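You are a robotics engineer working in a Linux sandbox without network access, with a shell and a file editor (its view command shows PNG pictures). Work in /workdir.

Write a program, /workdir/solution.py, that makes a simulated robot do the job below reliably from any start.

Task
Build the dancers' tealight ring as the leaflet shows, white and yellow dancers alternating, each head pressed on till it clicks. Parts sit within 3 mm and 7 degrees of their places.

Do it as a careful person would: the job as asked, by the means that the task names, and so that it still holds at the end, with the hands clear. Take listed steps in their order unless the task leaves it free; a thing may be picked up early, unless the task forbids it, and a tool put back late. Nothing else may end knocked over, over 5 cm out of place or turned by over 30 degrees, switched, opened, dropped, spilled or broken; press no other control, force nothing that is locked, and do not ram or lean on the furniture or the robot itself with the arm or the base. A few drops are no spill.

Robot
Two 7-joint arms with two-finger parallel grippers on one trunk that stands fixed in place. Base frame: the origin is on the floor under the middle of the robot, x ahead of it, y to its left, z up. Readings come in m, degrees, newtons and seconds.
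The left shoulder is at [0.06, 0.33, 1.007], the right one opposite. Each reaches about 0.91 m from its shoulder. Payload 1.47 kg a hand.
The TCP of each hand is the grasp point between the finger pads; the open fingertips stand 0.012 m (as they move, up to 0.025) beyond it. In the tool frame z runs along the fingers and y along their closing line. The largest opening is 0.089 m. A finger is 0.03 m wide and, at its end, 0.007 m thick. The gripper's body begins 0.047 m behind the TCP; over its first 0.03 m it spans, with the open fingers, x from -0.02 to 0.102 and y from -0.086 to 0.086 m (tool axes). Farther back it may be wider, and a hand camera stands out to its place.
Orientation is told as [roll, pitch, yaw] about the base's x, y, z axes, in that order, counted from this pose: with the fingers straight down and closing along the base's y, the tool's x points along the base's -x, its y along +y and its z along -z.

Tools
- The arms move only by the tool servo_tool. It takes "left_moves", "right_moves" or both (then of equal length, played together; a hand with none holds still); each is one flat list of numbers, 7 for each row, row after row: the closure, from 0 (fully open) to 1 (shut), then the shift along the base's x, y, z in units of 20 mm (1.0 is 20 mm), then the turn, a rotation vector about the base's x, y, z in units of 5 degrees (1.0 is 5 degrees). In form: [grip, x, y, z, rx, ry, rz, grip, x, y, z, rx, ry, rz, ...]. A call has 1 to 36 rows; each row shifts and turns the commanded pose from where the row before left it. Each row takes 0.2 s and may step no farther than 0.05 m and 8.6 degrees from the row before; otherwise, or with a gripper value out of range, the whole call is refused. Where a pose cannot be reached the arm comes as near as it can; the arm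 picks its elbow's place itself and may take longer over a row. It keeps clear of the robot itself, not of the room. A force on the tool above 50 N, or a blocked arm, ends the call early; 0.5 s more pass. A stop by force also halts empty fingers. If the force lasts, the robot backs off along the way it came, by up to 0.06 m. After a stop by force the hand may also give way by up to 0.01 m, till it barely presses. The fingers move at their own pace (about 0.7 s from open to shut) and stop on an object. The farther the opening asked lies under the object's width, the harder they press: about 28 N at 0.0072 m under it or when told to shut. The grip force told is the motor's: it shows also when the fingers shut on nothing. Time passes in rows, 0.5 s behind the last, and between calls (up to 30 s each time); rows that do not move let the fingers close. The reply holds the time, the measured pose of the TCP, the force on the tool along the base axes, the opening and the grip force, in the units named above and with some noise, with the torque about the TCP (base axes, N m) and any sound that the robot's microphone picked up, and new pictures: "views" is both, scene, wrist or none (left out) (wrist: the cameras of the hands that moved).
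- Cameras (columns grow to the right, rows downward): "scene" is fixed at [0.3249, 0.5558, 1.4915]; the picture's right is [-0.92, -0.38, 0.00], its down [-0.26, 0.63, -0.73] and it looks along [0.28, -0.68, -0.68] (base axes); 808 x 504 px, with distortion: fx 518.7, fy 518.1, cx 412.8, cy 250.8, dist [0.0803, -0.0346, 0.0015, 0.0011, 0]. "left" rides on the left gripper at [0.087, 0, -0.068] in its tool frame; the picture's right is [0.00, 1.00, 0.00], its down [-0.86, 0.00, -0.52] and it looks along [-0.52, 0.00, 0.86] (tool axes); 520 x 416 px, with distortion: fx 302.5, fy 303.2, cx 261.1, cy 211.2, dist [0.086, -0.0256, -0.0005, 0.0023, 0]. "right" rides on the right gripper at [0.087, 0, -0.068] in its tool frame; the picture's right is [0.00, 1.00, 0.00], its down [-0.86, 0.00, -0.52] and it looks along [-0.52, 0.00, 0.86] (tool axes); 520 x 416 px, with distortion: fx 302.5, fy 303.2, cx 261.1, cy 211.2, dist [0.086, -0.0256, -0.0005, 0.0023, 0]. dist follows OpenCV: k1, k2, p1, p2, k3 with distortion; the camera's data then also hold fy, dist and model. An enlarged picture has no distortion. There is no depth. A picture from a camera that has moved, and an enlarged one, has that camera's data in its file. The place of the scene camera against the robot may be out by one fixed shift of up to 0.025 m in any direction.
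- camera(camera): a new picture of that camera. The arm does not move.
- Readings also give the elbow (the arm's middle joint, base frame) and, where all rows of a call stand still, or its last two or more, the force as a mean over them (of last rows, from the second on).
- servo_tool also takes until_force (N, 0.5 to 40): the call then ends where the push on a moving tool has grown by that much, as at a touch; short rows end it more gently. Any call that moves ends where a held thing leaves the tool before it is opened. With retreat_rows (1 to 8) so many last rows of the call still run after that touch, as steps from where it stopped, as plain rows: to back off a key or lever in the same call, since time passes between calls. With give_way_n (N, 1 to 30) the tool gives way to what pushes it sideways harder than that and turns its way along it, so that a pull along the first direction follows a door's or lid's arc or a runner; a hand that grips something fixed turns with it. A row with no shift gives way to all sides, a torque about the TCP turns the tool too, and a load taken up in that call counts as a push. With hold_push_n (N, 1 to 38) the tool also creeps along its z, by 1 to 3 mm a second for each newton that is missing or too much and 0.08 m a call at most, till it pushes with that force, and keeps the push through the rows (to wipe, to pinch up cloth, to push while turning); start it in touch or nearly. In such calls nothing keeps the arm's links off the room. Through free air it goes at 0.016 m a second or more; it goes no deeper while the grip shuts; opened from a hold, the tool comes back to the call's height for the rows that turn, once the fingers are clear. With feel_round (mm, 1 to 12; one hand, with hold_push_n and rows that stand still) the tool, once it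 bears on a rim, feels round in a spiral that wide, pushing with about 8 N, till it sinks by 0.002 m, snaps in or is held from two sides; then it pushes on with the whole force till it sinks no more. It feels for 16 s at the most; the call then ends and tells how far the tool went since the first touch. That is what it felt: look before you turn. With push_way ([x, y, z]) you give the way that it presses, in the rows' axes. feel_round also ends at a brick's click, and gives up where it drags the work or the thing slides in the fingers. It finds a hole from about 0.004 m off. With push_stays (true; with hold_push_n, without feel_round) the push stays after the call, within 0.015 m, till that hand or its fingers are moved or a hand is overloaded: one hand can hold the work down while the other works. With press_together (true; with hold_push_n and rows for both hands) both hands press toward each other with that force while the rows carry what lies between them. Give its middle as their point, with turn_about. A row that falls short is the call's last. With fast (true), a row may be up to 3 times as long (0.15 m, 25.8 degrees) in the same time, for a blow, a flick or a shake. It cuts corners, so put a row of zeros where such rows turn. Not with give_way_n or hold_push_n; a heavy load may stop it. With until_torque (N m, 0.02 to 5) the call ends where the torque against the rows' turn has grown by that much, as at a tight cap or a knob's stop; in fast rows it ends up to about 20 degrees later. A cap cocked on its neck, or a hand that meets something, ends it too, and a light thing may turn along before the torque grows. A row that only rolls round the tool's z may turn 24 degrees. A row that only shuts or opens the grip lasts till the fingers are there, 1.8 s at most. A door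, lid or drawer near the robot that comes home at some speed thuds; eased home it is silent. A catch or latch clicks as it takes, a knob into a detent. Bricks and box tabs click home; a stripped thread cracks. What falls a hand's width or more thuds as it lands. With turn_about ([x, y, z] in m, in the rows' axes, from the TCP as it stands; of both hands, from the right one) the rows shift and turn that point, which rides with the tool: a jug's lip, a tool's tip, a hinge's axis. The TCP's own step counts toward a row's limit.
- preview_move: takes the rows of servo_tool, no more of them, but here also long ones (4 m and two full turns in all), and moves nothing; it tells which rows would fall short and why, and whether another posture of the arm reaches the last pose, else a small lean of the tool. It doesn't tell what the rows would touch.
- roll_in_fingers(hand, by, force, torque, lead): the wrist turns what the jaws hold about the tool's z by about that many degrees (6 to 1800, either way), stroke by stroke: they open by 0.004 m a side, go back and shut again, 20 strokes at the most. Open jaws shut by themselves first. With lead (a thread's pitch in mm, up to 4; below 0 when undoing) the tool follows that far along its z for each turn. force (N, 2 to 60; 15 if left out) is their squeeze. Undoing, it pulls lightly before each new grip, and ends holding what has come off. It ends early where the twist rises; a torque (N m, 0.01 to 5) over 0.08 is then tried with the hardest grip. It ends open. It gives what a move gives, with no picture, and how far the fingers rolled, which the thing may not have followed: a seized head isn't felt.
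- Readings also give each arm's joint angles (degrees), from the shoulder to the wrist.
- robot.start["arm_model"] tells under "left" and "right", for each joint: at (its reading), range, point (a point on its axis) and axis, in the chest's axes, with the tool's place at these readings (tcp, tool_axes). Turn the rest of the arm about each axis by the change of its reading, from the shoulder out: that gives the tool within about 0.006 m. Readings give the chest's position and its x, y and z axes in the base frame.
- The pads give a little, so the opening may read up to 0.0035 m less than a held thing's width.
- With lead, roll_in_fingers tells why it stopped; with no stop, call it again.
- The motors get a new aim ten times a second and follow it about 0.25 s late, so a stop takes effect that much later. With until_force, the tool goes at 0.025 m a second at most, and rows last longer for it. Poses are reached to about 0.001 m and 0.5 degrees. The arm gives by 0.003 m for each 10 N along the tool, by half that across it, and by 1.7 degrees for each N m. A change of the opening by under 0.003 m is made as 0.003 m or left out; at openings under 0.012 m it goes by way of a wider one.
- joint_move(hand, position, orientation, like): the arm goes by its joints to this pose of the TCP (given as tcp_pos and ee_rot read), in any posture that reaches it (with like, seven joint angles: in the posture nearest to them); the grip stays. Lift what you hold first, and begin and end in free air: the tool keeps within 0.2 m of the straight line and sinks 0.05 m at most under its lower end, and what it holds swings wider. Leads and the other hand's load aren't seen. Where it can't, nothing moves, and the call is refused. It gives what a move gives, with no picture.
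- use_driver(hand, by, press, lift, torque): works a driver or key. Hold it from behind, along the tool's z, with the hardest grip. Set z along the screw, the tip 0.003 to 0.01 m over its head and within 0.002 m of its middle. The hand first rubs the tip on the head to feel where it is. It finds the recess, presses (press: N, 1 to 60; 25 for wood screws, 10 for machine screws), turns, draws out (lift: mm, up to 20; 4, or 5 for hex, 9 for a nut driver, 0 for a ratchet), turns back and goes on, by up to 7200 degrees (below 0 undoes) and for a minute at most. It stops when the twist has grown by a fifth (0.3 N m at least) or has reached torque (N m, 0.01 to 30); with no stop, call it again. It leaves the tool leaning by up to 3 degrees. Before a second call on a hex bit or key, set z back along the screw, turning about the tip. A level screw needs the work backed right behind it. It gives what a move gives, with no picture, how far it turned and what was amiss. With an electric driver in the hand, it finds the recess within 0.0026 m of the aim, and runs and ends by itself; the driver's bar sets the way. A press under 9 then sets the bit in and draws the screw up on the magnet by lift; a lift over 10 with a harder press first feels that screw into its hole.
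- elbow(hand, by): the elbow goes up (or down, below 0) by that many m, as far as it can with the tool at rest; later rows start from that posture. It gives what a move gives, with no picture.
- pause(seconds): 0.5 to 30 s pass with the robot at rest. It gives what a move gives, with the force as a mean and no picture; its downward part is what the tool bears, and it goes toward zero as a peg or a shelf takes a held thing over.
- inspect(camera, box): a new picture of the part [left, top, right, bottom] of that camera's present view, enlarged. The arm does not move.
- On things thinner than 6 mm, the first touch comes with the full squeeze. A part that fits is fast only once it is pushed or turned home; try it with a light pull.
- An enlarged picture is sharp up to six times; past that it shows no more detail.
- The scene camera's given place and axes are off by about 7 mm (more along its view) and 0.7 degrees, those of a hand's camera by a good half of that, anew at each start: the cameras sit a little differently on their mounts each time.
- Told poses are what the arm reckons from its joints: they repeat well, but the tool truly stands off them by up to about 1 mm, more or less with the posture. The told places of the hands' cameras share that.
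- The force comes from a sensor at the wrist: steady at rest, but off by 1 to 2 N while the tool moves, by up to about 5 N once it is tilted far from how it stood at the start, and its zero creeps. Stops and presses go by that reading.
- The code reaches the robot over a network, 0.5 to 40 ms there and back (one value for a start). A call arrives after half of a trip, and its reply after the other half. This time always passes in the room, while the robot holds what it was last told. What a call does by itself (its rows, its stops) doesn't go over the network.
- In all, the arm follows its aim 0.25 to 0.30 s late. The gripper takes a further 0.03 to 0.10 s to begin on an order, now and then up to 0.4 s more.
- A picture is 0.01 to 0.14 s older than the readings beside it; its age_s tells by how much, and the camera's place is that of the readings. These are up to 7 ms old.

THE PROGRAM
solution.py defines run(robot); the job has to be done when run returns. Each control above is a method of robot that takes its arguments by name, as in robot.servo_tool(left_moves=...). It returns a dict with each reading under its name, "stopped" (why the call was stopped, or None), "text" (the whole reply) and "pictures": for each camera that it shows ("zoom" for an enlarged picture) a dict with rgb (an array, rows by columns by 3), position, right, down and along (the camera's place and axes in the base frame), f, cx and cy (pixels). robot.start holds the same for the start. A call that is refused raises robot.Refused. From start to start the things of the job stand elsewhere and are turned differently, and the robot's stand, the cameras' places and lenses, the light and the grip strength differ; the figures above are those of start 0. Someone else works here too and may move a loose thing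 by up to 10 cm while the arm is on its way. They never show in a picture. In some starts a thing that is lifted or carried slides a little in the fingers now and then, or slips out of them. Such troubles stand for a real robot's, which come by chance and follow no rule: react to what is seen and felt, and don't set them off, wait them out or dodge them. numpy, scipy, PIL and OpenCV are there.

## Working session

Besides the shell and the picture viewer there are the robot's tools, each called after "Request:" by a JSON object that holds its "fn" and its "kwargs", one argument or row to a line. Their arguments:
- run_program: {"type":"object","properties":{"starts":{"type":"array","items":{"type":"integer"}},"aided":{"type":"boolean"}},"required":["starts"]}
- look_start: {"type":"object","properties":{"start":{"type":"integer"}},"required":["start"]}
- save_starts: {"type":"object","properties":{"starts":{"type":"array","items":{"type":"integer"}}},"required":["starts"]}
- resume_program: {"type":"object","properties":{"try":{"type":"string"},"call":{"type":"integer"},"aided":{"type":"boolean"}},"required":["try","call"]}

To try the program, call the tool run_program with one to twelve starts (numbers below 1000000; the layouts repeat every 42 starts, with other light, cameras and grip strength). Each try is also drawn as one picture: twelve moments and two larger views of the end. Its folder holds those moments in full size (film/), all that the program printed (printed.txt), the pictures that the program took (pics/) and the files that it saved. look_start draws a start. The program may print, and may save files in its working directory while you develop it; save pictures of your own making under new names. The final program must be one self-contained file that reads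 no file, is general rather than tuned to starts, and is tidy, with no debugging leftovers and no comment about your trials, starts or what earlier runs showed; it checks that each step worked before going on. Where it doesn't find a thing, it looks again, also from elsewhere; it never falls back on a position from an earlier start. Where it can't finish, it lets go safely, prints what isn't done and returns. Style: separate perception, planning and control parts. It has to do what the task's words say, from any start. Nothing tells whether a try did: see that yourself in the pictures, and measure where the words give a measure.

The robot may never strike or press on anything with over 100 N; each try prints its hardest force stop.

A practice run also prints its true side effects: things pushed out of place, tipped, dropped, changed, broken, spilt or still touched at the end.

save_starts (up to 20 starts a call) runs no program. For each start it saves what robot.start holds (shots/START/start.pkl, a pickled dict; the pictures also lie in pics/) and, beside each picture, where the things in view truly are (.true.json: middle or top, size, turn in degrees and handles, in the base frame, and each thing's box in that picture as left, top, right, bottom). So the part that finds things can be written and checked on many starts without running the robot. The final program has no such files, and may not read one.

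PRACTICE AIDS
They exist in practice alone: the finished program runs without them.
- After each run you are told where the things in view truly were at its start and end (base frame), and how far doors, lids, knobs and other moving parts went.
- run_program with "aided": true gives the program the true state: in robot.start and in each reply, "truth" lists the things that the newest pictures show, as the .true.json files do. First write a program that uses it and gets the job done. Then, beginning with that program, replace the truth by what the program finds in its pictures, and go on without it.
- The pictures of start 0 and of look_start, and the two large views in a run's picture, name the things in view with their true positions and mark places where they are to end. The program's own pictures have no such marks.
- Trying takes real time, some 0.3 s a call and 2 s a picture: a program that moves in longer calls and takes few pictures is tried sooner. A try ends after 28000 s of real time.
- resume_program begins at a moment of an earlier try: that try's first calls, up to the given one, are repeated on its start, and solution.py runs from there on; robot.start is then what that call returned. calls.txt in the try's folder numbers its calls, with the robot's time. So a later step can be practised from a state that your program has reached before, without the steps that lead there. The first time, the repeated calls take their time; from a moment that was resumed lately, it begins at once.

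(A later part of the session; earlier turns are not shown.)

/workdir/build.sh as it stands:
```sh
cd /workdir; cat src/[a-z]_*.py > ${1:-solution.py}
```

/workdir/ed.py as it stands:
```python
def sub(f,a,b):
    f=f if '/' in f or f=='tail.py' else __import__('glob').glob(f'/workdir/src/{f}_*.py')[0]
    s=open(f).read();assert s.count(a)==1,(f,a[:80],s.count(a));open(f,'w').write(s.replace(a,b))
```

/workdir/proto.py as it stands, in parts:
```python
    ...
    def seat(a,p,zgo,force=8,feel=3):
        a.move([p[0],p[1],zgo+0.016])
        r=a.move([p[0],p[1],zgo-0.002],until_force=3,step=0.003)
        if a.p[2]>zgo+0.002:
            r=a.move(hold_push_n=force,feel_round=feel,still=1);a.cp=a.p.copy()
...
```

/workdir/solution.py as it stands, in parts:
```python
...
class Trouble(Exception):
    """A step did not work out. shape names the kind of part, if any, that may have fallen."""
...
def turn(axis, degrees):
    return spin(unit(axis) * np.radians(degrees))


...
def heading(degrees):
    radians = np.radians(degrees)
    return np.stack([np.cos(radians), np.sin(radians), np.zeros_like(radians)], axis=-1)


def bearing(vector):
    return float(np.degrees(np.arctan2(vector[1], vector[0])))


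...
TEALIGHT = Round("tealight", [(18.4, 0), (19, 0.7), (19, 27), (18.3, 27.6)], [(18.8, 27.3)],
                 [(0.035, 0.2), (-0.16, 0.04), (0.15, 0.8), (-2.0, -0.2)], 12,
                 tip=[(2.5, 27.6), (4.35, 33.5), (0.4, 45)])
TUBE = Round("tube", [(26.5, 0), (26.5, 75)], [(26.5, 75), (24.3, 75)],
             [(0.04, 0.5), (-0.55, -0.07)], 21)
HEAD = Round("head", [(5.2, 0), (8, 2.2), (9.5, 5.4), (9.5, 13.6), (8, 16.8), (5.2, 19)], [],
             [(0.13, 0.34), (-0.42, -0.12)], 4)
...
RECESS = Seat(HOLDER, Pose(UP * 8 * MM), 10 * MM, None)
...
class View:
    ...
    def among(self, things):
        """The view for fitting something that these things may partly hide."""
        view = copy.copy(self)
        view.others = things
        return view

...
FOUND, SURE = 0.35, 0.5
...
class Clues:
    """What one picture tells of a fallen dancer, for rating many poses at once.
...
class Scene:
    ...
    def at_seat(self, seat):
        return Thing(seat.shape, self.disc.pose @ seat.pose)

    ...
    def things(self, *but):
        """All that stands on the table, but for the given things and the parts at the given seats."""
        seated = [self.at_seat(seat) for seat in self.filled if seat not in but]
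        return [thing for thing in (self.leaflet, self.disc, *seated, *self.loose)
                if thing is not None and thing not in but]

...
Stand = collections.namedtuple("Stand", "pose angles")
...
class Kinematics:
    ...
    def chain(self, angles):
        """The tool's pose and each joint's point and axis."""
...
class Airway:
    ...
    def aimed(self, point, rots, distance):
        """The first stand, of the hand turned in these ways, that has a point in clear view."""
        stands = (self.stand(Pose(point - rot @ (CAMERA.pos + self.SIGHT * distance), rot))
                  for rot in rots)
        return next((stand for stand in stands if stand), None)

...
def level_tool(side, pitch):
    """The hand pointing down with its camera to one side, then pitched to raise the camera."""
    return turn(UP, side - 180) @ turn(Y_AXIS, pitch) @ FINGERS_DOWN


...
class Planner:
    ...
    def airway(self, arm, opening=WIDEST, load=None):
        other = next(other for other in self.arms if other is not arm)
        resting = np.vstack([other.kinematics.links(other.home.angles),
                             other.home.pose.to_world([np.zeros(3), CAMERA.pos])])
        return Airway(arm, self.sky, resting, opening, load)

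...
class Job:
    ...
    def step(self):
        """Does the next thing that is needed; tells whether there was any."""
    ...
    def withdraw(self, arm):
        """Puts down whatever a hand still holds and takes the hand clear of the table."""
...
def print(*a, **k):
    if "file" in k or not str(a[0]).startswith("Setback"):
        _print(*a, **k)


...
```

```bash
cd /workdir && cat src/c_view.py
```

```text
# ======================================================================================
# Perception: shapes are laid over the hands' pictures and moved till their edges agree.
# ======================================================================================

WHITE_TINT = (0.085, -0.04)


class Eye:
    """What is learnt of a hand's camera: how it sits and how it shows the table's colour."""

    def __init__(self):
        self.mount = Pose()
        self.table_tint = np.zeros(2)


class View:
    """One picture with its lens, and the hand that took it."""

    def __init__(self, picture, eye, tool, opening):
        axes = np.array([picture[name] for name in ("right", "down", "along")], float).T
        told = Pose(picture["position"], Rotation.from_matrix(axes).as_matrix())
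        self.eye, self.tool, self.on_tool = eye, tool, tool.inverse() @ told
        self.rgb = np.asarray(picture["rgb"], np.float32)
        self.focal = np.array([picture["f"], picture.get("fy", picture["f"])])
        self.centre = np.array([picture["cx"], picture["cy"]])
        self.bend = np.array(picture.get("dist", np.zeros(5)), float)
        self.fields, self.others = {}, []
        self.free = np.ones(self.rgb.shape[:2], np.uint8)
        for low, high in finger_boxes(opening):
            self.cover(self.tool.to_world(box_skin(low - MM, high + MM, 0.02)))

    @property
    def pose(self):
        return self.tool @ self.on_tool @ self.eye.mount

    def cover(self, points):
        """Rules out the part of the picture that a convex body hides."""
        local = self.pose.to_local(points)
        local = local[local[:, 2] > 15 * MM]
        if len(local) > 2:
            hull = cv2.convexHull(np.rint(self.pixels(local)).astype(np.int32))
            cv2.fillConvexPoly(self.free, hull, 0)
            cv2.polylines(self.free, [hull], True, 0, 2 + int(2 * MM * self.scale(points.mean(axis=0))))

    def behind(self, clouds):
        view = copy.copy(self)
        view.free = self.free.copy()
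        for cloud in clouds:
            view.cover(cloud)
        return view

    def among(self, things):
        """The view for fitting something that these things may partly hide."""
        view = copy.copy(self)
        view.others = things
        return view

    def unhidden(self, local):
        return ~hidden(self.pose.to_world(local), self.pose.pos, self.others)

    def from_hand(self, tool):
        """The same lens on the hand in another pose, for working out where things will show."""
        view = copy.copy(self)
        view.tool = tool
        return view

    def between_fingers(self):
        """The view for what its own hand holds, which the fingers do not hide."""
        view = copy.copy(self)
        view.free = np.ones_like(self.free)
        return view

    def pixels(self, local):
        depth = np.maximum(local[..., 2], 1e-3)
        x, y = local[..., 0] / depth, local[..., 1] / depth
        if self.bend.any():
            k1, k2, p1, p2 = self.bend[:4]
            square = np.minimum(x * x + y * y, 2.0)
            gain = 1 + square * (k1 + k2 * square)
            x, y = (x * gain + 2 * p1 * x * y + p2 * (square + 2 * x * x),
                    y * gain + 2 * p2 * x * y + p1 * (square + 2 * y * y))
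        return np.stack([x, y], axis=-1) * self.focal + self.centre

    def project(self, points):
        return self.pixels(self.pose.to_local(points))

    def cells(self, pixels):
        """The nearest rows and columns, and which of the pixels are in plain sight."""
        height, width = self.free.shape
        columns = np.clip(pixels[..., 0] + 0.5, 0, width - 1).astype(np.intp)
        rows = np.clip(pixels[..., 1] + 0.5, 0, height - 1).astype(np.intp)
        inside = (columns > 1) & (columns < width - 2) & (rows > 1) & (rows < height - 2)
        return rows, columns, inside & (self.free[rows, columns] > 0)

    def shows(self, points):
        return self.cells(self.project(points))[2]

    def scale(self, point):
        """Pixels to the metre at a point."""
        return self.focal[0] / max(self.pose.to_local(point)[2], 0.05)

    def sample(self, pixels):
        pixels = pixels.astype(np.float32)
        return cv2.remap(self.rgb, pixels[..., 0], pixels[..., 1], cv2.INTER_CUBIC,
                         borderMode=cv2.BORDER_REPLICATE)

    def tint_map(self):
        """The colours against the table's; where burnt out, they are at least as warm as white."""
        key = tuple(self.eye.table_tint)
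        if key not in self.fields:
            smooth = cv2.GaussianBlur(self.rgb, (0, 0), 1.0)
            light = np.log(smooth + 4)
            tints = light[..., ::2] - light[..., 1:2] - self.eye.table_tint
            warmed = np.clip(tints, (WHITE_TINT[0], -np.inf), (np.inf, WHITE_TINT[1]))
            self.fields[key] = np.where(smooth[..., :2] > 248, warmed, tints)
        return self.fields[key]

    def tints(self, points):
        """The colour at the points, and which of them are in sight."""
        rows, columns, seen = self.cells(self.project(points))
        return self.tint_map()[rows, columns], seen

    def grain(self, blur):
        """How the lines run near each pixel: their normal's doubled angle as a complex number."""
        blur = max(0.7, round(blur * 2) / 2)
        if blur not in self.fields:
            light = cv2.GaussianBlur(np.log(self.rgb + 25), (0, 0), 0.4 + 0.25 * blur)
            dx, dy = (cv2.Scharr(light, cv2.CV_32F, *order) / 32 for order in ((1, 0), (0, 1)))
            xx, yy, xy = (cv2.GaussianBlur((a * b).sum(axis=2), (0, 0), blur)
                          for a, b in ((dx, dx), (dy, dy), (dx, dy)))
            self.fields[blur] = (xx - yy + 2j * xy) / (xx + yy + 4e-4 / (1 + blur))
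        return self.fields[blur]

    def lines_at(self, local, ways):
        """The pixels of points on lines, in the camera's frame, and the lines' normals there."""
        pixels = self.pixels(local)
        along = unit(self.pixels(local + 1e-4 * ways) - pixels)
        return pixels, along[:, ::-1] * (-1, 1)

    def edge_offsets(self, pixels, normals, reach):
        """How far along each normal the likeliest edge lies, and where there is one."""
        steps = np.arange(-np.ceil(reach) - 1.5, np.ceil(reach) + 1.6, 0.5)
        track = pixels[:, None] + steps[:, None] * normals[:, None]
        sideways = normals[:, None, ::-1] * (-1, 1)
        colours = sum(self.sample(track + k * sideways) for k in (-1.2, 0, 1.2)) / 3
        slope = np.linalg.norm(colours[:, 2:] - colours[:, :-2], axis=2)
        before, here, after = slope[:, :-2], slope[:, 1:-1], slope[:, 2:]
        steps = steps[2:-2]
        worth = np.sqrt(here) * np.exp(-(steps / reach) ** 2 / 2)
        worth[(here <= before) | (here < after) | (here < 3)] = 0
        best = np.arange(len(pixels)), worth.argmax(axis=1)
        curve = np.minimum(before[best] - 2 * here[best] + after[best], -1e-6)
        offsets = steps[best[1]] + np.clip((before[best] - after[best]) / curve, -1, 1) / 4
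        return offsets, (worth[best] > 0) & self.cells(pixels)[2]


def agreement(shape, views, pose, shifts, slack, most=400):
    """For each shift of a pose, how well the shape's edges run along lines in the pictures.

    1 is a perfect match and 0 is chance, as are lines that all run one way. slack is how far
    off an edge may lie.
    """
    total, weight = np.zeros(len(shifts)), np.zeros(len(shifts))
    central = pose.shifted(shifts.mean(axis=0))
    for view in views:
        camera = view.pose
        on_camera = camera.inverse() @ central
        points, ways = shape.edges(central.to_local(camera.pos))
        keep = np.linspace(0, len(points) - 1, min(most, len(points))).astype(int)
        local = on_camera.to_world(points[keep])
        _, normals = view.lines_at(local, ways[keep] @ on_camera.rot.T)
        moves = (shifts - shifts.mean(axis=0)) @ camera.rot
        rows, columns, seen = view.cells(view.pixels(local + moves[:, None]))
        seen &= view.unhidden(local)
        field = view.grain(slack * view.scale(central.to_world(shape.middle)))
        found, wanted = field[rows, columns], (normals[:, 0] - 1j * normals[:, 1]) ** 2
        usual = (wanted * seen).sum(axis=1) / np.maximum(seen.sum(axis=1), 1)
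        total += (found * (wanted - usual[:, None]) * seen).real.mean(axis=1)
        weight += seen.mean(axis=1) * (1 - np.abs(usual) ** 2)
    return total / np.maximum(weight + 0.05, 0.5)


def coloured(shape, views, pose, shifts):
    """For each shift of a pose, the share of the shape's spots that have the right colour."""
    right, count = np.zeros((2, len(shape.tints), len(shifts)))
    central = pose.shifted(shifts.mean(axis=0))
    for view in views:
        for k, spots in enumerate(shape.spots(central.to_local(view.pose.pos))):
            tints, seen = view.tints(pose.to_world(spots) + shifts[:, None])
            seen &= ~hidden(central.to_world(spots), view.pose.pos, view.others)
            right[k] += (shape.has_colour(tints, k) & seen).sum(axis=1)
            count[k] += seen.sum(axis=1)
    shares = right / np.maximum(count, 4)
    shares[1:][count[1:] < 4] = 1
    return shares.min(axis=0)


NO_SHIFT = np.zeros((1, 3))


def judged(shape, views, pose, slack=0.5 * MM):
    """The thing at a pose, scored by its edges; the wrong colour lowers the score."""
    edges = agreement(shape, views, pose, NO_SHIFT, slack)[0]
    colour = coloured(shape, views, pose, NO_SHIFT)[0]
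    return Thing(shape, pose, float(edges * min(1.0, colour / 0.5)))


def align(shape, views, cameras, spreads, reaches, start=0.0):
    """Finds the numbers that lay a shape's edges best on the pictures' edges.

    cameras(numbers) gives each view's camera in the shape's frame. spreads tells how far
    each number may stray from zero, and reaches how far edges are sought in each round.
    """
    spreads = np.asarray(spreads, float)
    loose = np.diag(spreads)[spreads > 0]
    state = (start * np.ones(len(spreads)))[spreads > 0] / spreads[spreads > 0]
    for reach in reaches:
        now = cameras(state @ loose)
        nudged = [cameras((state + 1e-3 * step) @ loose) for step in np.eye(len(loose))]
        slopes, gaps, bounds = [], [], []
        for k, view in enumerate(views):
            points, ways = shape.edges(now[k].pos)
            pixels, normals = view.lines_at(now[k].to_local(points), ways @ now[k].rot)
            span = np.clip(reach * view.focal[0] / np.linalg.norm(now[k].pos - shape.middle), 1.5, 25)
            offsets, found = view.edge_offsets(pixels, normals, span)
            found &= view.unhidden(now[k].to_local(points))
            moved = np.array([view.pixels(other[k].to_local(points)) for other in nudged])
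            slopes.append(((moved - pixels) * normals).sum(axis=2).T[found] / 1e-3)
            gaps.append(offsets[found])
            bounds.append(np.full(found.sum(), span / 4))
        slopes, gaps, bounds = map(np.concatenate, (slopes, gaps, bounds))
        step = np.zeros(len(state))
        for widen in (4, 2, 1, 1, 1):
            weights = 0.25 / ((widen * bounds) ** 2 + (gaps - slopes @ step) ** 2)
            step = np.linalg.solve(slopes.T * weights @ slopes + np.eye(len(state)),
                                   slopes.T @ (weights * gaps) - state)
        state += step
    return state @ loose


def refined(shape, views, pose, shift, twist, reach=3 * MM, axes=np.eye(3)):
    """Fits a thing's pose; shift and twist bound the change along and about the axes.

    Its size is left a little loose, so that blurred edges are not taken for nearness.
    """
    middle = pose.to_world(shape.middle)

    def changed(numbers):
        return pose.turned(spin(axes @ numbers[3:6]), middle).shifted(axes @ numbers[:3])

    def cameras(numbers):
        back = changed(numbers).inverse()
        return [back @ place.shifted((place.pos - middle) * numbers[6]) for place in places]

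    places = [view.pose for view in views]
    spreads = [*(np.ones(3) * shift), *np.radians(np.ones(3) * twist), 0.3 * MM / shape.width]
    reaches = np.geomspace(reach, 0.5 * MM, 6).tolist() + [0.5 * MM]
    return judged(shape, views, changed(align(shape, views, cameras, spreads, reaches)))


def level_grid(low, high, step):
    xs, ys = np.meshgrid(np.arange(low[0], high[0], step), np.arange(low[1], high[1], step),
                         indexing="ij")
    return np.stack([xs, ys, np.zeros_like(xs)], axis=-1)


def searched(shape, views, trials, step, count):
    """The best places, well apart, for a shape; each trial is a pose with shifts to try."""
    found = []
    for pose, shifts in trials:
        tiles = (shifts - shifts.min(axis=0, initial=np.inf)) // (30 * step) @ (1, 1000, 0)
        for tile in (shifts[tiles == number] for number in np.unique(tiles)):
            centre = pose.to_world(shape.middle) + tile.mean(axis=0)
            near = [view for view in views if angle_between(view.pose.axis, centre - view.pose.pos) < 55]
            tile = tile[coloured(shape, near, pose, tile) > 0.35]
            if len(tile):
                scores = agreement(shape, near, pose, tile, 0.5 * step, most=70)
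                found += [Thing(shape, pose.shifted(tile[k]), scores[k]) for k in np.argsort(-scores)[:12]]
    return distinct(found, count, 4 * step)


def likely_trials(shape, views, poses, grid, step):
    """Each pose with those shifts of a level grid where the pictures show the shape's colour."""
    @functools.lru_cache(maxsize=None)
    def layer(level):
        right, count = np.zeros((2, *grid.shape[:2]))
        for view in views:
            tints, seen = view.tints(grid + UP * level * step)
            right += seen & shape.has_colour(tints, 0)
            count += seen
        return right / np.maximum(count, 1)

    for pose in poses:
        cells = np.rint(pose.to_world(shape.spots(pose.to_local(UP * 10))[0]) / step).astype(int)
        share = np.mean([np.roll(layer(z), (-x, -y), axis=(0, 1)) for x, y, z in cells], axis=0)
        yield pose, grid[share > 0.3]


def distinct(things, count, gap):
    """The best few things that lie at least a gap apart."""
    kept, middles = [], np.empty((0, 3))
    for thing in sorted(things, key=lambda thing: -thing.score):
        if len(kept) == count:
            break
        if not (np.linalg.norm((middles - thing.middle)[:, :2], axis=1) < gap).any():
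            kept.append(thing)
            middles = np.vstack([middles, thing.middle])
    return kept
```

```bash
cd /workdir && cat src/d_survey.py src/d_tumble.py; grep -al Traceback runs/*/log.txt | tail
```

```text
CELL = 2 * MM
MAP_LOW, MAP_HIGH = np.array([0.0, -0.9]), np.array([1.3, 0.9])
MAP = level_grid(MAP_LOW, MAP_HIGH, CELL)
FOUND, SURE = 0.35, 0.5
HOLE_DARKNESS = 0.15


def map_cells(points):
    cells = np.clip((points[..., :2] - MAP_LOW) / CELL + 0.5, 0, np.subtract(MAP.shape[:2], 1))
    return cells[..., 0].astype(np.intp), cells[..., 1].astype(np.intp)


def learn_table_tint(views):
    """The table is the greenest large area in a camera's pictures."""
    eye = views[0].eye
    points = level_grid((0.5, -0.45), (0.9, 0.6), 5 * MM).reshape(-1, 3) + UP * TABLE
    tints = np.vstack([tint[seen] for tint, seen in (view.tints(points) for view in views)])
    usual = np.median(tints[tints[:, 0] < np.percentile(tints[:, 0], 30)], axis=0)
    for _ in range(4):
        usual = np.median(tints[np.linalg.norm(tints - usual, axis=1) < 0.03], axis=0)
    eye.table_tint = eye.table_tint + usual


def tidied(mask, operation, size):
    kernel = cv2.getStructuringElement(cv2.MORPH_ELLIPSE, (int(size / CELL) | 1,) * 2)
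    return cv2.morphologyEx(mask.astype(np.uint8), operation, kernel)


def depths(mask):
    """How far inside a mask each cell of the map lies."""
    return cv2.distanceTransform(mask.astype(np.uint8), cv2.DIST_L2, 5) * CELL


def hulls(mask, least_area, merged=False):
    """Fills the convex outline of each large patch of a mask, or of all of them together."""
    patches = [patch for patch in cv2.findContours(mask, cv2.RETR_EXTERNAL, cv2.CHAIN_APPROX_SIMPLE)[0]
               if cv2.contourArea(patch) * CELL ** 2 > least_area]
    filled = np.zeros_like(mask)
    for patch in [np.vstack(patches)] if merged and patches else patches:
        cv2.fillConvexPoly(filled, cv2.convexHull(patch), 1)
    return filled > 0


def is_racked(part):
    return isinstance(part.shape, Dancer) and part.lean < 20 and part.pose.pos[2] < MAT + 4 * MM


class Table:
    """The table top, its mats, the rack's rails and the wall, mapped by their colours."""

    def __init__(self, views):
        votes = np.zeros((4, *MAP.shape[:2]))
        for view in views:
            tints, seen = view.tints(MAP + UP * (TABLE + MAT) / 2)
            red, blue = tints[..., 0], tints[..., 1]
            wooden = (red > 0.18) & (red < 0.48) & (blue < -0.17)
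            votes += seen & np.array([seen, (abs(red) < 0.03) & (abs(blue) < 0.03), wooden,
                                      wooden & (red < 0.3) & (blue > -0.32)])
        bare, wooden, pale = votes[1:] > 0.45 * votes[0]
        self.top = hulls(tidied(bare, cv2.MORPH_OPEN, 10 * MM), 0.003, merged=True)
        if not self.top.any():
            raise Trouble("the table is not in sight")
        self.low, self.high = MAP[self.top].min(axis=0), MAP[self.top].max(axis=0)
        self.inland = depths(self.top)
        wooden = tidied(wooden & self.top, cv2.MORPH_CLOSE, 6 * MM)
        mats = tidied(tidied(wooden, cv2.MORPH_OPEN, 60 * MM), cv2.MORPH_DILATE, 24 * MM) & wooden
        mats = tidied(tidied(mats, cv2.MORPH_CLOSE, 40 * MM), cv2.MORPH_OPEN, 26 * MM) > 0
        rails = tidied(tidied(pale & mats, cv2.MORPH_OPEN, 22 * MM), cv2.MORPH_CLOSE, 36 * MM) > 0
        labels = cv2.connectedComponents(mats.astype(np.uint8))[1]
        rack = MAP[(labels == np.bincount(labels[rails & mats], minlength=1).argmax()) & self.top]
        self.rack = at_height((rack.min(axis=0) + rack.max(axis=0)) / 2, MAT)
        self.ground = np.select([MAP[..., 1] < self.low[1] + 4 * MM, mats, self.top],
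                                [3.0, MAT, TABLE], TABLE - 0.02).astype(np.float32)

    def add_rails(self, parts):
        """The rack's rails run under the rows of dancers that stand in it."""
        racked = [part.pose for part in parts if is_racked(part) and apart(part.middle, self.rack) < 0.13]
        patch = box_skin((-23 * MM, -22 * MM, 0), (23 * MM, 22 * MM, 0), 0.05)
        for a, b in itertools.product(racked, repeat=2):
            if abs(a.to_local(b.pos)[0]) < 0.012:
                rows, columns = map_cells(np.vstack([a.to_world(patch), b.to_world(patch)]))
                corners = np.column_stack([columns, rows]).astype(np.int32)
                cv2.fillConvexPoly(self.ground, cv2.convexHull(corners), RAIL)

    def floors(self, point, radius):
        """The heights on which a thing near this point may rest."""
        around = point + np.vstack([ring(radius, 0, 12)[0], np.zeros(3)])
        heights = np.unique(self.ground[map_cells(around)])
        return [TABLE, MAT] + [float(z) for z in heights if MAT + MM < z < CLUTTER]


def placed(shape, rots, floors):
    return [shape.resting(rot).shifted(UP * floor) for rot in rots for floor in floors]


def levelled(pose):
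    return Pose(at_height(pose.pos, TABLE), turn(UP, bearing(pose.rot[:, 0])))


def large_candidates(shape, views, table, step):
    """Rough places for the disc or the leaflet, which stand level on the table."""
    shifts = level_grid(table.low, table.high + (0.1, 0, 0), step).reshape(-1, 3)
    trials = [(pose, shifts) for pose in placed(shape, shape.standing(), [TABLE])]
    return [thing.pose for thing in searched(shape, views, trials, step, 3)]


def fitted_level(shape, views, pose, reach):
    """Fits a large thing that stands level on the table."""
    fit = refined(shape, views, pose, (reach, reach, reach / 6), (0.1, 0.1, 4), reach)
    return judged(shape, views, levelled(fit.pose), slack=reach / 6)


def best_of(things, least):
    return max((thing for thing in things if thing.score > least), key=lambda thing: thing.score,
               default=None)


def find_parts(shape, views, low, high, poses, count):
    """Candidates for a loose part in a rectangle of the table, the likeliest first."""
    step = 2.5 * MM if shape is HEAD else 4 * MM
    trials = likely_trials(shape, views, poses, level_grid(low, high, step), step)
    fits = [refined(shape, views, thing.pose, 4 * MM, 1 if shape is HEAD else 5, reach=step)
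            for thing in searched(shape, views, trials, step, 3 * count + 9) if thing.score > 0.4 * FOUND]
    return distinct([fit for fit in fits if fit.score > FOUND], count + 3, 0.7 * shape.width)


def find_again(thing, views, floors, rots, radius):
    """The best fit near where a thing was thought to be, in any of the given attitudes.

    A head is nearly a ball, so its fit is kept from leaning either way.
    """
    shape, step = thing.shape, max(1.5 * MM, radius / 15)
    twist = (0.1, 0.1, 10) if shape is HEAD else 8
    shifts = level_grid(thing.middle - radius, thing.middle + radius, step).reshape(-1, 3)
    rough = [hit for pose in placed(shape, rots, floors)
             for hit in searched(shape, views, [(pose, shifts)], step, 1)]
    rough = sorted(rough, key=lambda hit: -hit.score)[:6] + [thing]
    return best_of([refined(shape, views, hit.pose, 3 * MM, twist, reach=1.2 * step) for hit in rough], -1)


def find_head_again(head, views, floors):
    """A head that may have rolled a little, and may rest on an end, on its side or on a bevel."""
    fit = find_again(head, views, floors, HEAD.standing(), 7 * MM)
    if fit.score < 0.7:
        fit = best_of([find_again(head, views, floors, HEAD.standing(), 24 * MM)], 0.7) or fit
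    bevels = [turn(heading(way), 38) for way in range(0, 360, 15)]
    fits = [(fit, 0), (find_again(fit, views, floors, HEAD.toppled(), 7 * MM), 0.01)]
    if fit.score > SURE:
        fits.append((find_again(fit, views, floors, bevels, 4 * MM), 0.05))
    return max(fits, key=lambda entry: entry[0].score - entry[1])[0]


def calibrate(views, disc):
    """Fits a camera's seat on its hand to views of the disc from all round; gives the disc."""
    eye = views[0].eye

    def disc_pose(numbers):
        return Pose(disc.pose.pos + at_height(numbers[6:8], 0), spin(UP * numbers[8]) @ disc.pose.rot)

    def mount(numbers):
        return Pose(numbers[:3], spin(numbers[3:6]))

    def cameras(numbers):
        back = disc_pose(numbers).inverse()
        return [back @ view.tool @ view.on_tool @ mount(numbers) for view in views]

    def misfit(numbers):
        shown = [view.pixels(camera.to_local(DISC.middle))
                 for view, camera in zip(views, cameras(numbers))]
        return np.append(np.subtract(shown, middles) / 2, numbers / spreads)

    shifts = level_grid((-0.05, -0.05), (0.05, 0.05), 2.5 * MM).reshape(-1, 3)
    middles = [view.project(disc.middle + shifts[agreement(DISC, [view], disc.pose, shifts, 2 * MM).argmax()])
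               for view in views]
    spreads = np.array([4 * MM, 4 * MM, 7 * MM, 0.01, 0.01, 0.01, 0.02, 0.02, 0.05])
    rough = least_squares(misfit, np.zeros(len(spreads)), x_scale=spreads, loss="soft_l1").x
    numbers = align(DISC, views, cameras, spreads, np.geomspace(5 * MM, 0.4 * MM, 10), rough)
    eye.mount = mount(numbers)
    fits = [judged(DISC, [view], disc_pose(numbers)) for view in views]
    if len(fits) < 3 or min(fit.score for fit in fits) < FOUND:
        eye.mount = Pose()
        raise Trouble("the pictures of the disc do not agree")
    return fits[-1]


def hole_darkness(view, head, end):
    """How much darker than its rim the middle of one end of a head looks."""
    inner, outer = (np.vstack([ring(radius * MM, HEAD.height * end, 24)[0] for radius in radii])
                    for radii in ((0.7, 1.4, 2.1), (4.4, 5.0)))
    pixels = [view.project(head.pose.to_world(points)) for points in (inner, outer)]
    middle, rim = (np.percentile(view.sample(spot[None]).sum(axis=2), 25) for spot in pixels)
    return 1 - middle / max(rim, 1)


def with_hole_known(head, views):
    """The head with its foot at the hole's end, or None if the views show neither end."""
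    signs = [0.0, 0.0]
    for end, outward in enumerate((-head.pose.axis, head.pose.axis)):
        slants = [angle_between(outward, view.pose.pos - head.middle) for view in views]
        if min(slants) < 65:
            signs[end] = hole_darkness(views[np.argmin(slants)], head, end) - HOLE_DARKNESS
    if not any(signs):
        return None
    if signs[0] > signs[1]:
        return head
    return Thing(HEAD, head.pose.turned(turn(head.pose.rot[:, 0], 180), head.middle), head.score)


def carried(points, rots):
    """The points as each of many rotations turns them."""
    return points @ rots.swapaxes(1, 2)


class Clues:
    """What one picture tells of a fallen dancer, for rating many poses at once.

    A pixel of the dancer's colour votes for it and any other against it, unless a known
    thing, or what lies beyond the table, may be the cause.
    """

    def __init__(self, view, shape, known, table):
        def clear_of(clouds):
            return view.behind(clouds).free.astype(np.float32)

        alike = [thing for thing in known if shape.has_colour(thing.shape.tints[0].mean(axis=1), 0)]
        self.view, self.shape = view, shape
        self.telling = clear_of([thing.cloud[::5] for thing in alike])
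        on_table = 1 - clear_of([MAP[table.inland > 8 * MM][::97] + UP * TABLE])
        self.votes = np.where(shape.has_colour(view.tint_map(), 0), self.telling * on_table,
                              -clear_of([thing.cloud[::5] for thing in known]))

    def presence(self, points):
        """How much of the colour there is round the points."""
        rows, columns, seen = self.view.cells(self.view.project(points))
        blur = 12 * MM * self.view.scale(points[seen].mean(axis=0)) if seen.any() else 1
        return np.sqrt(cv2.GaussianBlur(np.maximum(self.votes, 0), (0, 0), blur))[rows, columns] * seen

    def colour(self, middles, rots, blur):
        """The mean vote on the dancer's bars."""
        points = carried(self.shape.bars - self.shape.middle, rots) + middles[:, None]
        rows, columns, seen = self.view.cells(self.view.project(points))
        return (cv2.GaussianBlur(self.votes, (0, 0), blur)[rows, columns] * seen).mean(axis=1)

    def lines(self, middles, rots, blur):
        """How well the lines on the dancer's near face run along lines in the picture."""
        local, rots = self.view.pose.to_local(middles), self.view.pose.rot.T @ rots
        local -= rots @ self.shape.side * np.sign(np.sum(rots[..., 1] * local, axis=1))[:, None]
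        points, ways = self.shape.face
        points, ways = carried(points - self.shape.middle, rots) + local[:, None], carried(ways, rots)
        along = ways[..., :2] * points[..., 2:] - points[..., :2] * ways[..., 2:]
        wanted = (along[..., 1] + 1j * along[..., 0]) ** 2
        wanted /= np.abs(wanted) + 1e-12
        rows, columns, seen = self.view.cells(self.view.pixels(points))
        found = (self.view.grain(blur) * self.telling)[rows, columns] * seen
        return (found * (wanted - wanted.mean(axis=1, keepdims=True))).real.mean(axis=1)


def likeliest_place(clues, table, tried):
    """Where above the table the pictures show most of a colour that no known thing accounts for."""
    points = MAP[::5, ::5][table.top[::5, ::5]]
    for place in tried:
        points = points[np.linalg.norm((points - place)[:, :2], axis=1) > 0.04]
    points = np.vstack([points + UP * (TABLE + z * MM) for z in range(10, 100, 20)])
    amount = sum(clue.presence(points) for clue in clues)
    return points[np.argmax(amount / (0.5 + sum(clue.view.shows(points) for clue in clues)))]


def tumbled(clues, place):
    """The dancer, in any attitude, that fits best near a place.

    Chance poses are bettered by chance steps that grow smaller; each round drops the worse.
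    """
    shape, dice = clues[0].shape, np.random.default_rng(0)
    clues = [clue for clue in clues if clue.view.shows(place)]

    def rated(slack):
        scores = np.zeros(len(middles))
        for clue in clues:
            blur = slack * clue.view.scale(place)
            scores += clue.colour(middles, rots, blur)
            scores += 2 * clue.lines(middles, rots, blur) if slack < 2.6 * MM else 0
        sunk = TABLE - middles[:, 2] - (rots[:, 2] @ (shape.bars - shape.middle).T).min(axis=1)
        return scores - 100 * np.maximum(sunk, 0)

    middles = at_height(place, TABLE + 0.05) + dice.uniform(-1, 1, (20000, 3)) * (0.03, 0.03, 0.05)
    rots = Rotation.from_quat(dice.normal(size=(len(middles), 4))).as_matrix()
    scores = rated(4 * MM)
    for keep, step in zip(np.geomspace(1500, 12, 9).astype(int), np.geomspace(7 * MM, 0.7 * MM, 9)):
        brood = 6000 // keep
        parents = np.argsort(-scores)[:keep].repeat(brood)
        sizes = step * np.tile(np.linspace(0, 1, brood) ** 0.5, keep)[:, None]
        shifts, twists = dice.normal(size=(2, len(parents), 3)) * sizes
        middles = middles[parents] + shifts
        rots = Rotation.from_rotvec(twists / (shape.width / 2)).as_matrix() @ rots[parents]
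        scores = rated(max(step / 2, 0.7 * MM))
        fittest = scores.reshape(keep, brood).argmax(axis=1) + brood * np.arange(keep)
        middles, rots, scores = middles[fittest], rots[fittest], scores[fittest]
    views = [clue.view for clue in clues]
    return best_of([refined(shape, views, Pose(middles[k] - rots[k] @ shape.middle, rots[k]), 3 * MM, 6)
                    for k in np.argsort(-scores)[:6] if views], 0)
runs/033_start137/log.txt
runs/033_start138/log.txt
runs/033_start139/log.txt
runs/033_start140/log.txt
runs/033_start141/log.txt
runs/033_start142/log.txt
runs/033_start143/log.txt
runs/033_start171/log.txt
runs/033_start175/log.txt
runs/033_start176/log.txt
```

```bash
cd /workdir && python - <<'E'
from ed import sub
sub('h', '''# ======================================================================================

class Job:''', '''# ======================================================================================

def attempt(action, *arguments):
    """Runs an action; a fit or a plan that breaks down on odd numbers is a trouble like any other."""
    try:
        return action(*arguments)
    except (ArithmeticError, LookupError, ValueError, cv2.error) as error:
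        raise Trouble(f"a fit or a plan broke down ({error})") from error


class Job:''')
sub('h', 'done = not self.step()', 'done = not attempt(self.step)')
sub('h', '                self.withdraw(arm)\n', '                attempt(self.withdraw, arm)\n')
E
bash build.sh && python lint.py solution.py 1; awk 'length > 110 {print FILENAME": "FNR": "length}' solution.py; grep -n -i -E "open\(|pickle|truth|debug|todo|trial run|start [0-9]" solution.py; wc -l solution.py; tail -30 solution.py; cp -r src src_bak_040
```

```text
unused globals []
unused methods []
long lines [299, 1181, 1221, 1225, 1482, 1561, 1580, 1684]
solution.py: 299: 111
solution.py: 1181: 112
solution.py: 1221: 114
solution.py: 1225: 113
solution.py: 1482: 111
solution.py: 1561: 111
solution.py: 1580: 113
solution.py: 1684: 113
1453:    def is_open(self, start, end, level):
1465:                if all(self.is_open(a, b, level) for a, b in zip(way, way[1:])):
2085:    def lower_and_open(self):
2587:                arm.lower_and_open()
2621 solution.py
        empty = self.scene.empty_seats() if self.scene else SEATS
        for name, count in collections.Counter(seat.shape.name for seat in empty).items():
            print(f"Not done: {count} x {name} still to be fitted.")
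        silent = [seat for seat in PEGS if seat not in empty and seat not in self.clicked]
        if silent:
            print(f"Not done: {len(silent)} x head not heard to click.")
        if not empty and not silent:
            print("The ring is built." if checked else "Not done: the last check of the ring.")

    def work(self):
        done = False
        while not done and self.setbacks < self.SETBACKS and self.failures < self.FAILURES_IN_A_ROW:
            try:
                done = not attempt(self.step)
            except Trouble as trouble:
                print(f"Setback: {trouble}.")
                self.setbacks += 1
                self.count_failures(self.failures + 1)
                self.unsure = True
                self.lost = trouble.shape or self.lost
        for arm in sorted(self.arms, key=lambda arm: arm.held is not None):
            try:
                attempt(self.withdraw, arm)
            except Trouble as trouble:
                print(f"Not done: the {arm.hand} hand is not back at rest, as {trouble}.")
        self.report(done)


def run(robot):
    Job(robot).work()
```

```bash
cd /workdir && for n in 299 1181 1221 1225 1482 1561 1580 1684; do sed -n "$((n-1)),$((n+1))p" solution.py; echo ---; done
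```

```text
    HALF_BARS = [[(0, 3), (9.5, 3), (9.5, 12), (6.1, 14), (6.9, 31.5), (12.5, 31.5), (8.5, 40),
                  (23.6, 58.7), (14.7, 74.3), (0, 74.3)], [(8.5, 40), (0, 53), (12.5, 73)], [(0, 77), (0, 84)]]
    INLAYS = [[(9.6, 33.4), (0, 49), (-9.6, 33.4)], [(9.6, 72.6), (-9.6, 72.6), (0, 57)]]
---
        others = [self.disc] + [self.at_seat(other) for other in self.filled
                                if other not in (seat, seat.base) or seat.shape is TEALIGHT and other is RECESS]
        views = [view.among(others) for view in views]
---
    def clues(self, shape, views, known):
        return [Clues(view.among([thing for thing in known if thing.shape is not TUBE]), shape, known, self.table)
                for view in views]
---
    def sure_things(self, *but):
        return [thing for thing in self.things(self.disc, *but) if thing not in self.loose or thing.score > SURE]

---
        count = int(np.abs(end - start).max() / 70) + 1 if slant > 20 else 1
        return [Stand(self.kinematics.chain(stop)[0], stop) for stop in np.linspace(start, end, count + 1)[1:]]

---
    spots, asides, pitches = {
        HEAD: ([(9.5, 6.5, 0), (9.5, 4, 10), (7, 4, 20), (12, 4, 30)], (0, 5, 8), (0, 15, 30, 45, 55, 60, 65)),
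        HOLDER: ([(18, 6, 0), (12, 6, 10)], (0, 6), (0, 15, 30, 45, 55, 65, 90)),
---
def touches():
    """Ways to bear on a point with the shut fingertips; a slanting hand may catch in a gap, so it comes last."""
    result = []
---
            pitches = ((0, 15, 30, 45, 60), (45, 30, 60, 15, 0))[k % 2]
            choices = (airway.aimed(point, [turn(heading(outward - 90), lean) @ level_tool(outward + roll, pitch)
                                            for pitch in pitches], distance)
---
```

```bash
cd /workdir && python - <<'E'
from ed import sub
sub('b', '''                  (23.6, 58.7), (14.7, 74.3), (0, 74.3)], [(8.5, 40), (0, 53), (12.5, 73)], [(0, 77), (0, 84)]]''',
'''                  (23.6, 58.7), (14.7, 74.3), (0, 74.3)],
                 [(8.5, 40), (0, 53), (12.5, 73)], [(0, 77), (0, 84)]]''')
sub('e', '''        others = [self.disc] + [self.at_seat(other) for other in self.filled
                                if other not in (seat, seat.base) or seat.shape is TEALIGHT and other is RECESS]
''', '''        ignored = [seat] if seat.shape is TEALIGHT else [seat, seat.base]
        others = [self.disc] + [self.at_seat(other) for other in self.filled if other not in ignored]
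''')
sub('e', '''        return [Clues(view.among([thing for thing in known if thing.shape is not TUBE]), shape, known, self.table)
                for view in views]
''', '''        opaque = [thing for thing in known if thing.shape is not TUBE]
        return [Clues(view.among(opaque), shape, known, self.table) for view in views]
''')
sub('e', '''        return [thing for thing in self.things(self.disc, *but) if thing not in self.loose or thing.score > SURE]
''', '''        return [thing for thing in self.things(self.disc, *but)
                if thing not in self.loose or thing.score > SURE]
''')
sub('f', '''        return [Stand(self.kinematics.chain(stop)[0], stop) for stop in np.linspace(start, end, count + 1)[1:]]
''', '''        stops = np.linspace(start, end, count + 1)[1:]
        return [Stand(self.kinematics.chain(stop)[0], stop) for stop in stops]
''')
sub('f', '''        HEAD: ([(9.5, 6.5, 0), (9.5, 4, 10), (7, 4, 20), (12, 4, 30)], (0, 5, 8), (0, 15, 30, 45, 55, 60, 65)),
''', '''        HEAD: ([(9.5, 6.5, 0), (9.5, 4, 10), (7, 4, 20), (12, 4, 30)], (0, 5, 8),
               (0, 15, 30, 45, 55, 60, 65)),
''')
sub('f', '''"""Ways to bear on a point with the shut fingertips; a slanting hand may catch in a gap, so it comes last."""''',
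 '''"""Ways to bear on a point with the shut fingertips; slanting ones may catch in a gap and come last."""''')
sub('f', '''            choices = (airway.aimed(point, [turn(heading(outward - 90), lean) @ level_tool(outward + roll, pitch)
                                            for pitch in pitches], distance)
''', '''            rots = [level_tool(outward + roll, pitch) for pitch in pitches]
            choices = (airway.aimed(point, [turn(heading(outward - 90), lean) @ rot for rot in rots], distance)
''')
E
bash build.sh && python lint.py solution.py 1; grep -n -A8 "def all_round" solution.py; python -c "import solution; print('import ok')"; rm -rf src_bak_040; cp -r src src_bak_040
```

```text
unused globals []
unused methods []
long lines [1689]
1682:    def all_round(self, arm, point, distances=(0.22, 0.28, 0.34)):
1683-        """Stands that show a point with the hand turned every way, from near and far."""
1684-        airway, stands = self.present_airway(arm), []
1685-        outward = bearing(point - arm.kinematics.shoulder)
1686-        for k, roll in enumerate((-150, -90, -30, 30, 90, 150)):
1687-            pitches = ((0, 15, 30, 45, 60), (45, 30, 60, 15, 0))[k % 2]
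1688-            rots = [level_tool(outward + roll, pitch) for pitch in pitches]
1689-            choices = (airway.aimed(point, [turn(heading(outward - 90), lean) @ rot for rot in rots], distance)
1690-                       for lean in (0, 20, 35) for distance in distances[::(1, -1, 1)[k % 3]])
import ok
```

```bash
cd /workdir && python - <<'E'
from ed import sub
sub('f', '''        outward = bearing(point - arm.kinematics.shoulder)
        for k, roll in enumerate((-150''', '''        outward = bearing(point - arm.kinematics.shoulder)
        across = heading(outward - 90)
        for k, roll in enumerate((-150''')
sub('f', '[turn(heading(outward - 90), lean) @ rot for rot in rots]', '[turn(across, lean) @ rot for rot in rots]')
E
bash build.sh && python lint.py solution.py 1; python -c "import solution; print('import ok')"; rm -rf src_bak_040 __pycache__; cp -r src src_bak_040; md5sum solution.py
```

```text
unused globals []
unused methods []
long lines []
import ok
d716926a02917d15dd89c320ce97ad30  solution.py
```

Request:
{"fn": "run_program", "kwargs": {
  "starts": [185,186]
}}

```text
start 185: the program ran to its end; ended at 749 s after 553 calls; force stops 0; side effects: none; picture: runs/040_start185/film.png
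truly, at the start (base frame, m): slotted disc middle [0.575, -0.007, 0.749], turned -82.0 degrees; dancer middle [0.46, 0.269, 0.791], turned -89.0 degrees; dancer middle [0.53, 0.271, 0.791], turned -89.0 degrees; dancer middle [0.6, 0.272, 0.791], turned -89.0 degrees; dancer middle [0.601, 0.182, 0.791], turned -89.0 degrees; dancer middle [0.531, 0.181, 0.791], turned -89.0 degrees; dancer middle [0.461, 0.179, 0.791], turned -89.0 degrees; brass holder middle [0.41, 0.08, 0.752], turned -26.0 degrees; battery tealight middle [0.407, -0.433, 0.763], turned 134.0 degrees; clear tube shade middle [0.62, -0.28, 0.785], turned -90.0 degrees; bead head middle [0.678, -0.195, 0.749], turned -13.0 degrees; bead head middle [0.586, -0.483, 0.749], turned 39.0 degrees; bead head middle [0.431, -0.209, 0.749], turned 49.0 degrees; bead head middle [0.392, 0.015, 0.749], turned -3.0 degrees; bead head middle [0.52, -0.28, 0.757], turned -90.0 degrees; bead head middle [0.683, -0.382, 0.749], turned 57.0 degrees
truly, at the end (base frame, m): slotted disc middle [0.575, -0.007, 0.749], turned -83.0 degrees; dancer middle [0.636, 0.001, 0.791], turned -83.0 degrees; dancer middle [0.599, 0.05, 0.791], turned -23.0 degrees; dancer middle [0.552, -0.063, 0.791], turned -23.0 degrees; dancer middle [0.613, -0.055, 0.791], turned 37.0 degrees; dancer middle [0.539, 0.042, 0.791], turned 37.0 degrees; dancer middle [0.515, -0.015, 0.791], turned -82.0 degrees; brass holder middle [0.576, -0.007, 0.76], turned -5.0 degrees; battery tealight middle [0.576, -0.006, 0.775], turned -170.0 degrees; clear tube shade middle [0.576, -0.006, 0.795], turned -54.0 degrees; bead head middle [0.539, 0.042, 0.834], turned -131.0 degrees; bead head middle [0.552, -0.063, 0.834], turned 105.0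 degrees; bead head middle [0.515, -0.015, 0.834], turned 73.0 degrees; bead head middle [0.599, 0.05, 0.834], turned 40.0 degrees; bead head middle [0.636, 0.001, 0.834], turned -85.0 degrees; bead head middle [0.613, -0.055, 0.834], turned -35.0 degrees
The ring is built.

start 186: the program ran to its end; ended at 640 s after 492 calls; force stops 0; side effects: none; picture: runs/040_start186/film.png
truly, at the start (base frame, m): slotted disc middle [0.514, 0.155, 0.749], turned -117.0 degrees; dancer middle [0.419, 0.431, 0.791], turned -94.0 degrees; dancer middle [0.489, 0.426, 0.791], turned -94.0 degrees; dancer middle [0.559, 0.421, 0.791], turned -94.0 degrees; dancer middle [0.552, 0.331, 0.791], turned -94.0 degrees; dancer middle [0.482, 0.336, 0.791], turned -94.0 degrees; dancer middle [0.412, 0.342, 0.791], turned -94.0 degrees; brass holder middle [0.354, -0.111, 0.752], turned 89.0 degrees; battery tealight middle [0.568, -0.328, 0.763], turned -176.0 degrees; clear tube shade middle [0.432, -0.238, 0.783], turned -94.0 degrees; bead head middle [0.654, -0.162, 0.749], turned -62.0 degrees; bead head middle [0.346, -0.165, 0.749], turned 173.0 degrees; bead head middle [0.347, -0.049, 0.749], turned 107.0 degrees; bead head middle [0.34, 0.0, 0.749], turned -72.0 degrees; bead head middle [0.47, -0.13, 0.757], turned -90.0 degrees; bead head middle [0.655, -0.058, 0.749], turned -13.0 degrees
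truly, at the end (base frame, m): slotted disc middle [0.515, 0.155, 0.749], turned -117.0 degrees; dancer middle [0.566, 0.189, 0.791], turned 123.0 degrees; dancer middle [0.511, 0.216, 0.791], turned -176.0 degrees; dancer middle [0.518, 0.095, 0.791], turned -177.0 degrees; dancer middle [0.569, 0.128, 0.791], turned -116.0 degrees; dancer middle [0.46, 0.183, 0.791], turned -116.0 degrees; dancer middle [0.464, 0.122, 0.791], turned 123.0 degrees; brass holder middle [0.515, 0.155, 0.76], turned 120.0 degrees; battery tealight middle [0.516, 0.156, 0.775], turned -124.0 degrees; clear tube shade middle [0.515, 0.156, 0.795], turned -135.0 degrees; bead head middle [0.464, 0.122, 0.834], turned -46.0 degrees; bead head middle [0.566, 0.189, 0.834], turned -120.0 degrees; bead head middle [0.511, 0.216, 0.834], turned 155.0 degrees; bead head middle [0.46, 0.183, 0.834], turned -52.0 degrees; bead head middle [0.518, 0.095, 0.834], turned -60.0 degrees; bead head middle [0.569, 0.128, 0.834], turned -12.0 degrees
The ring is built.
```

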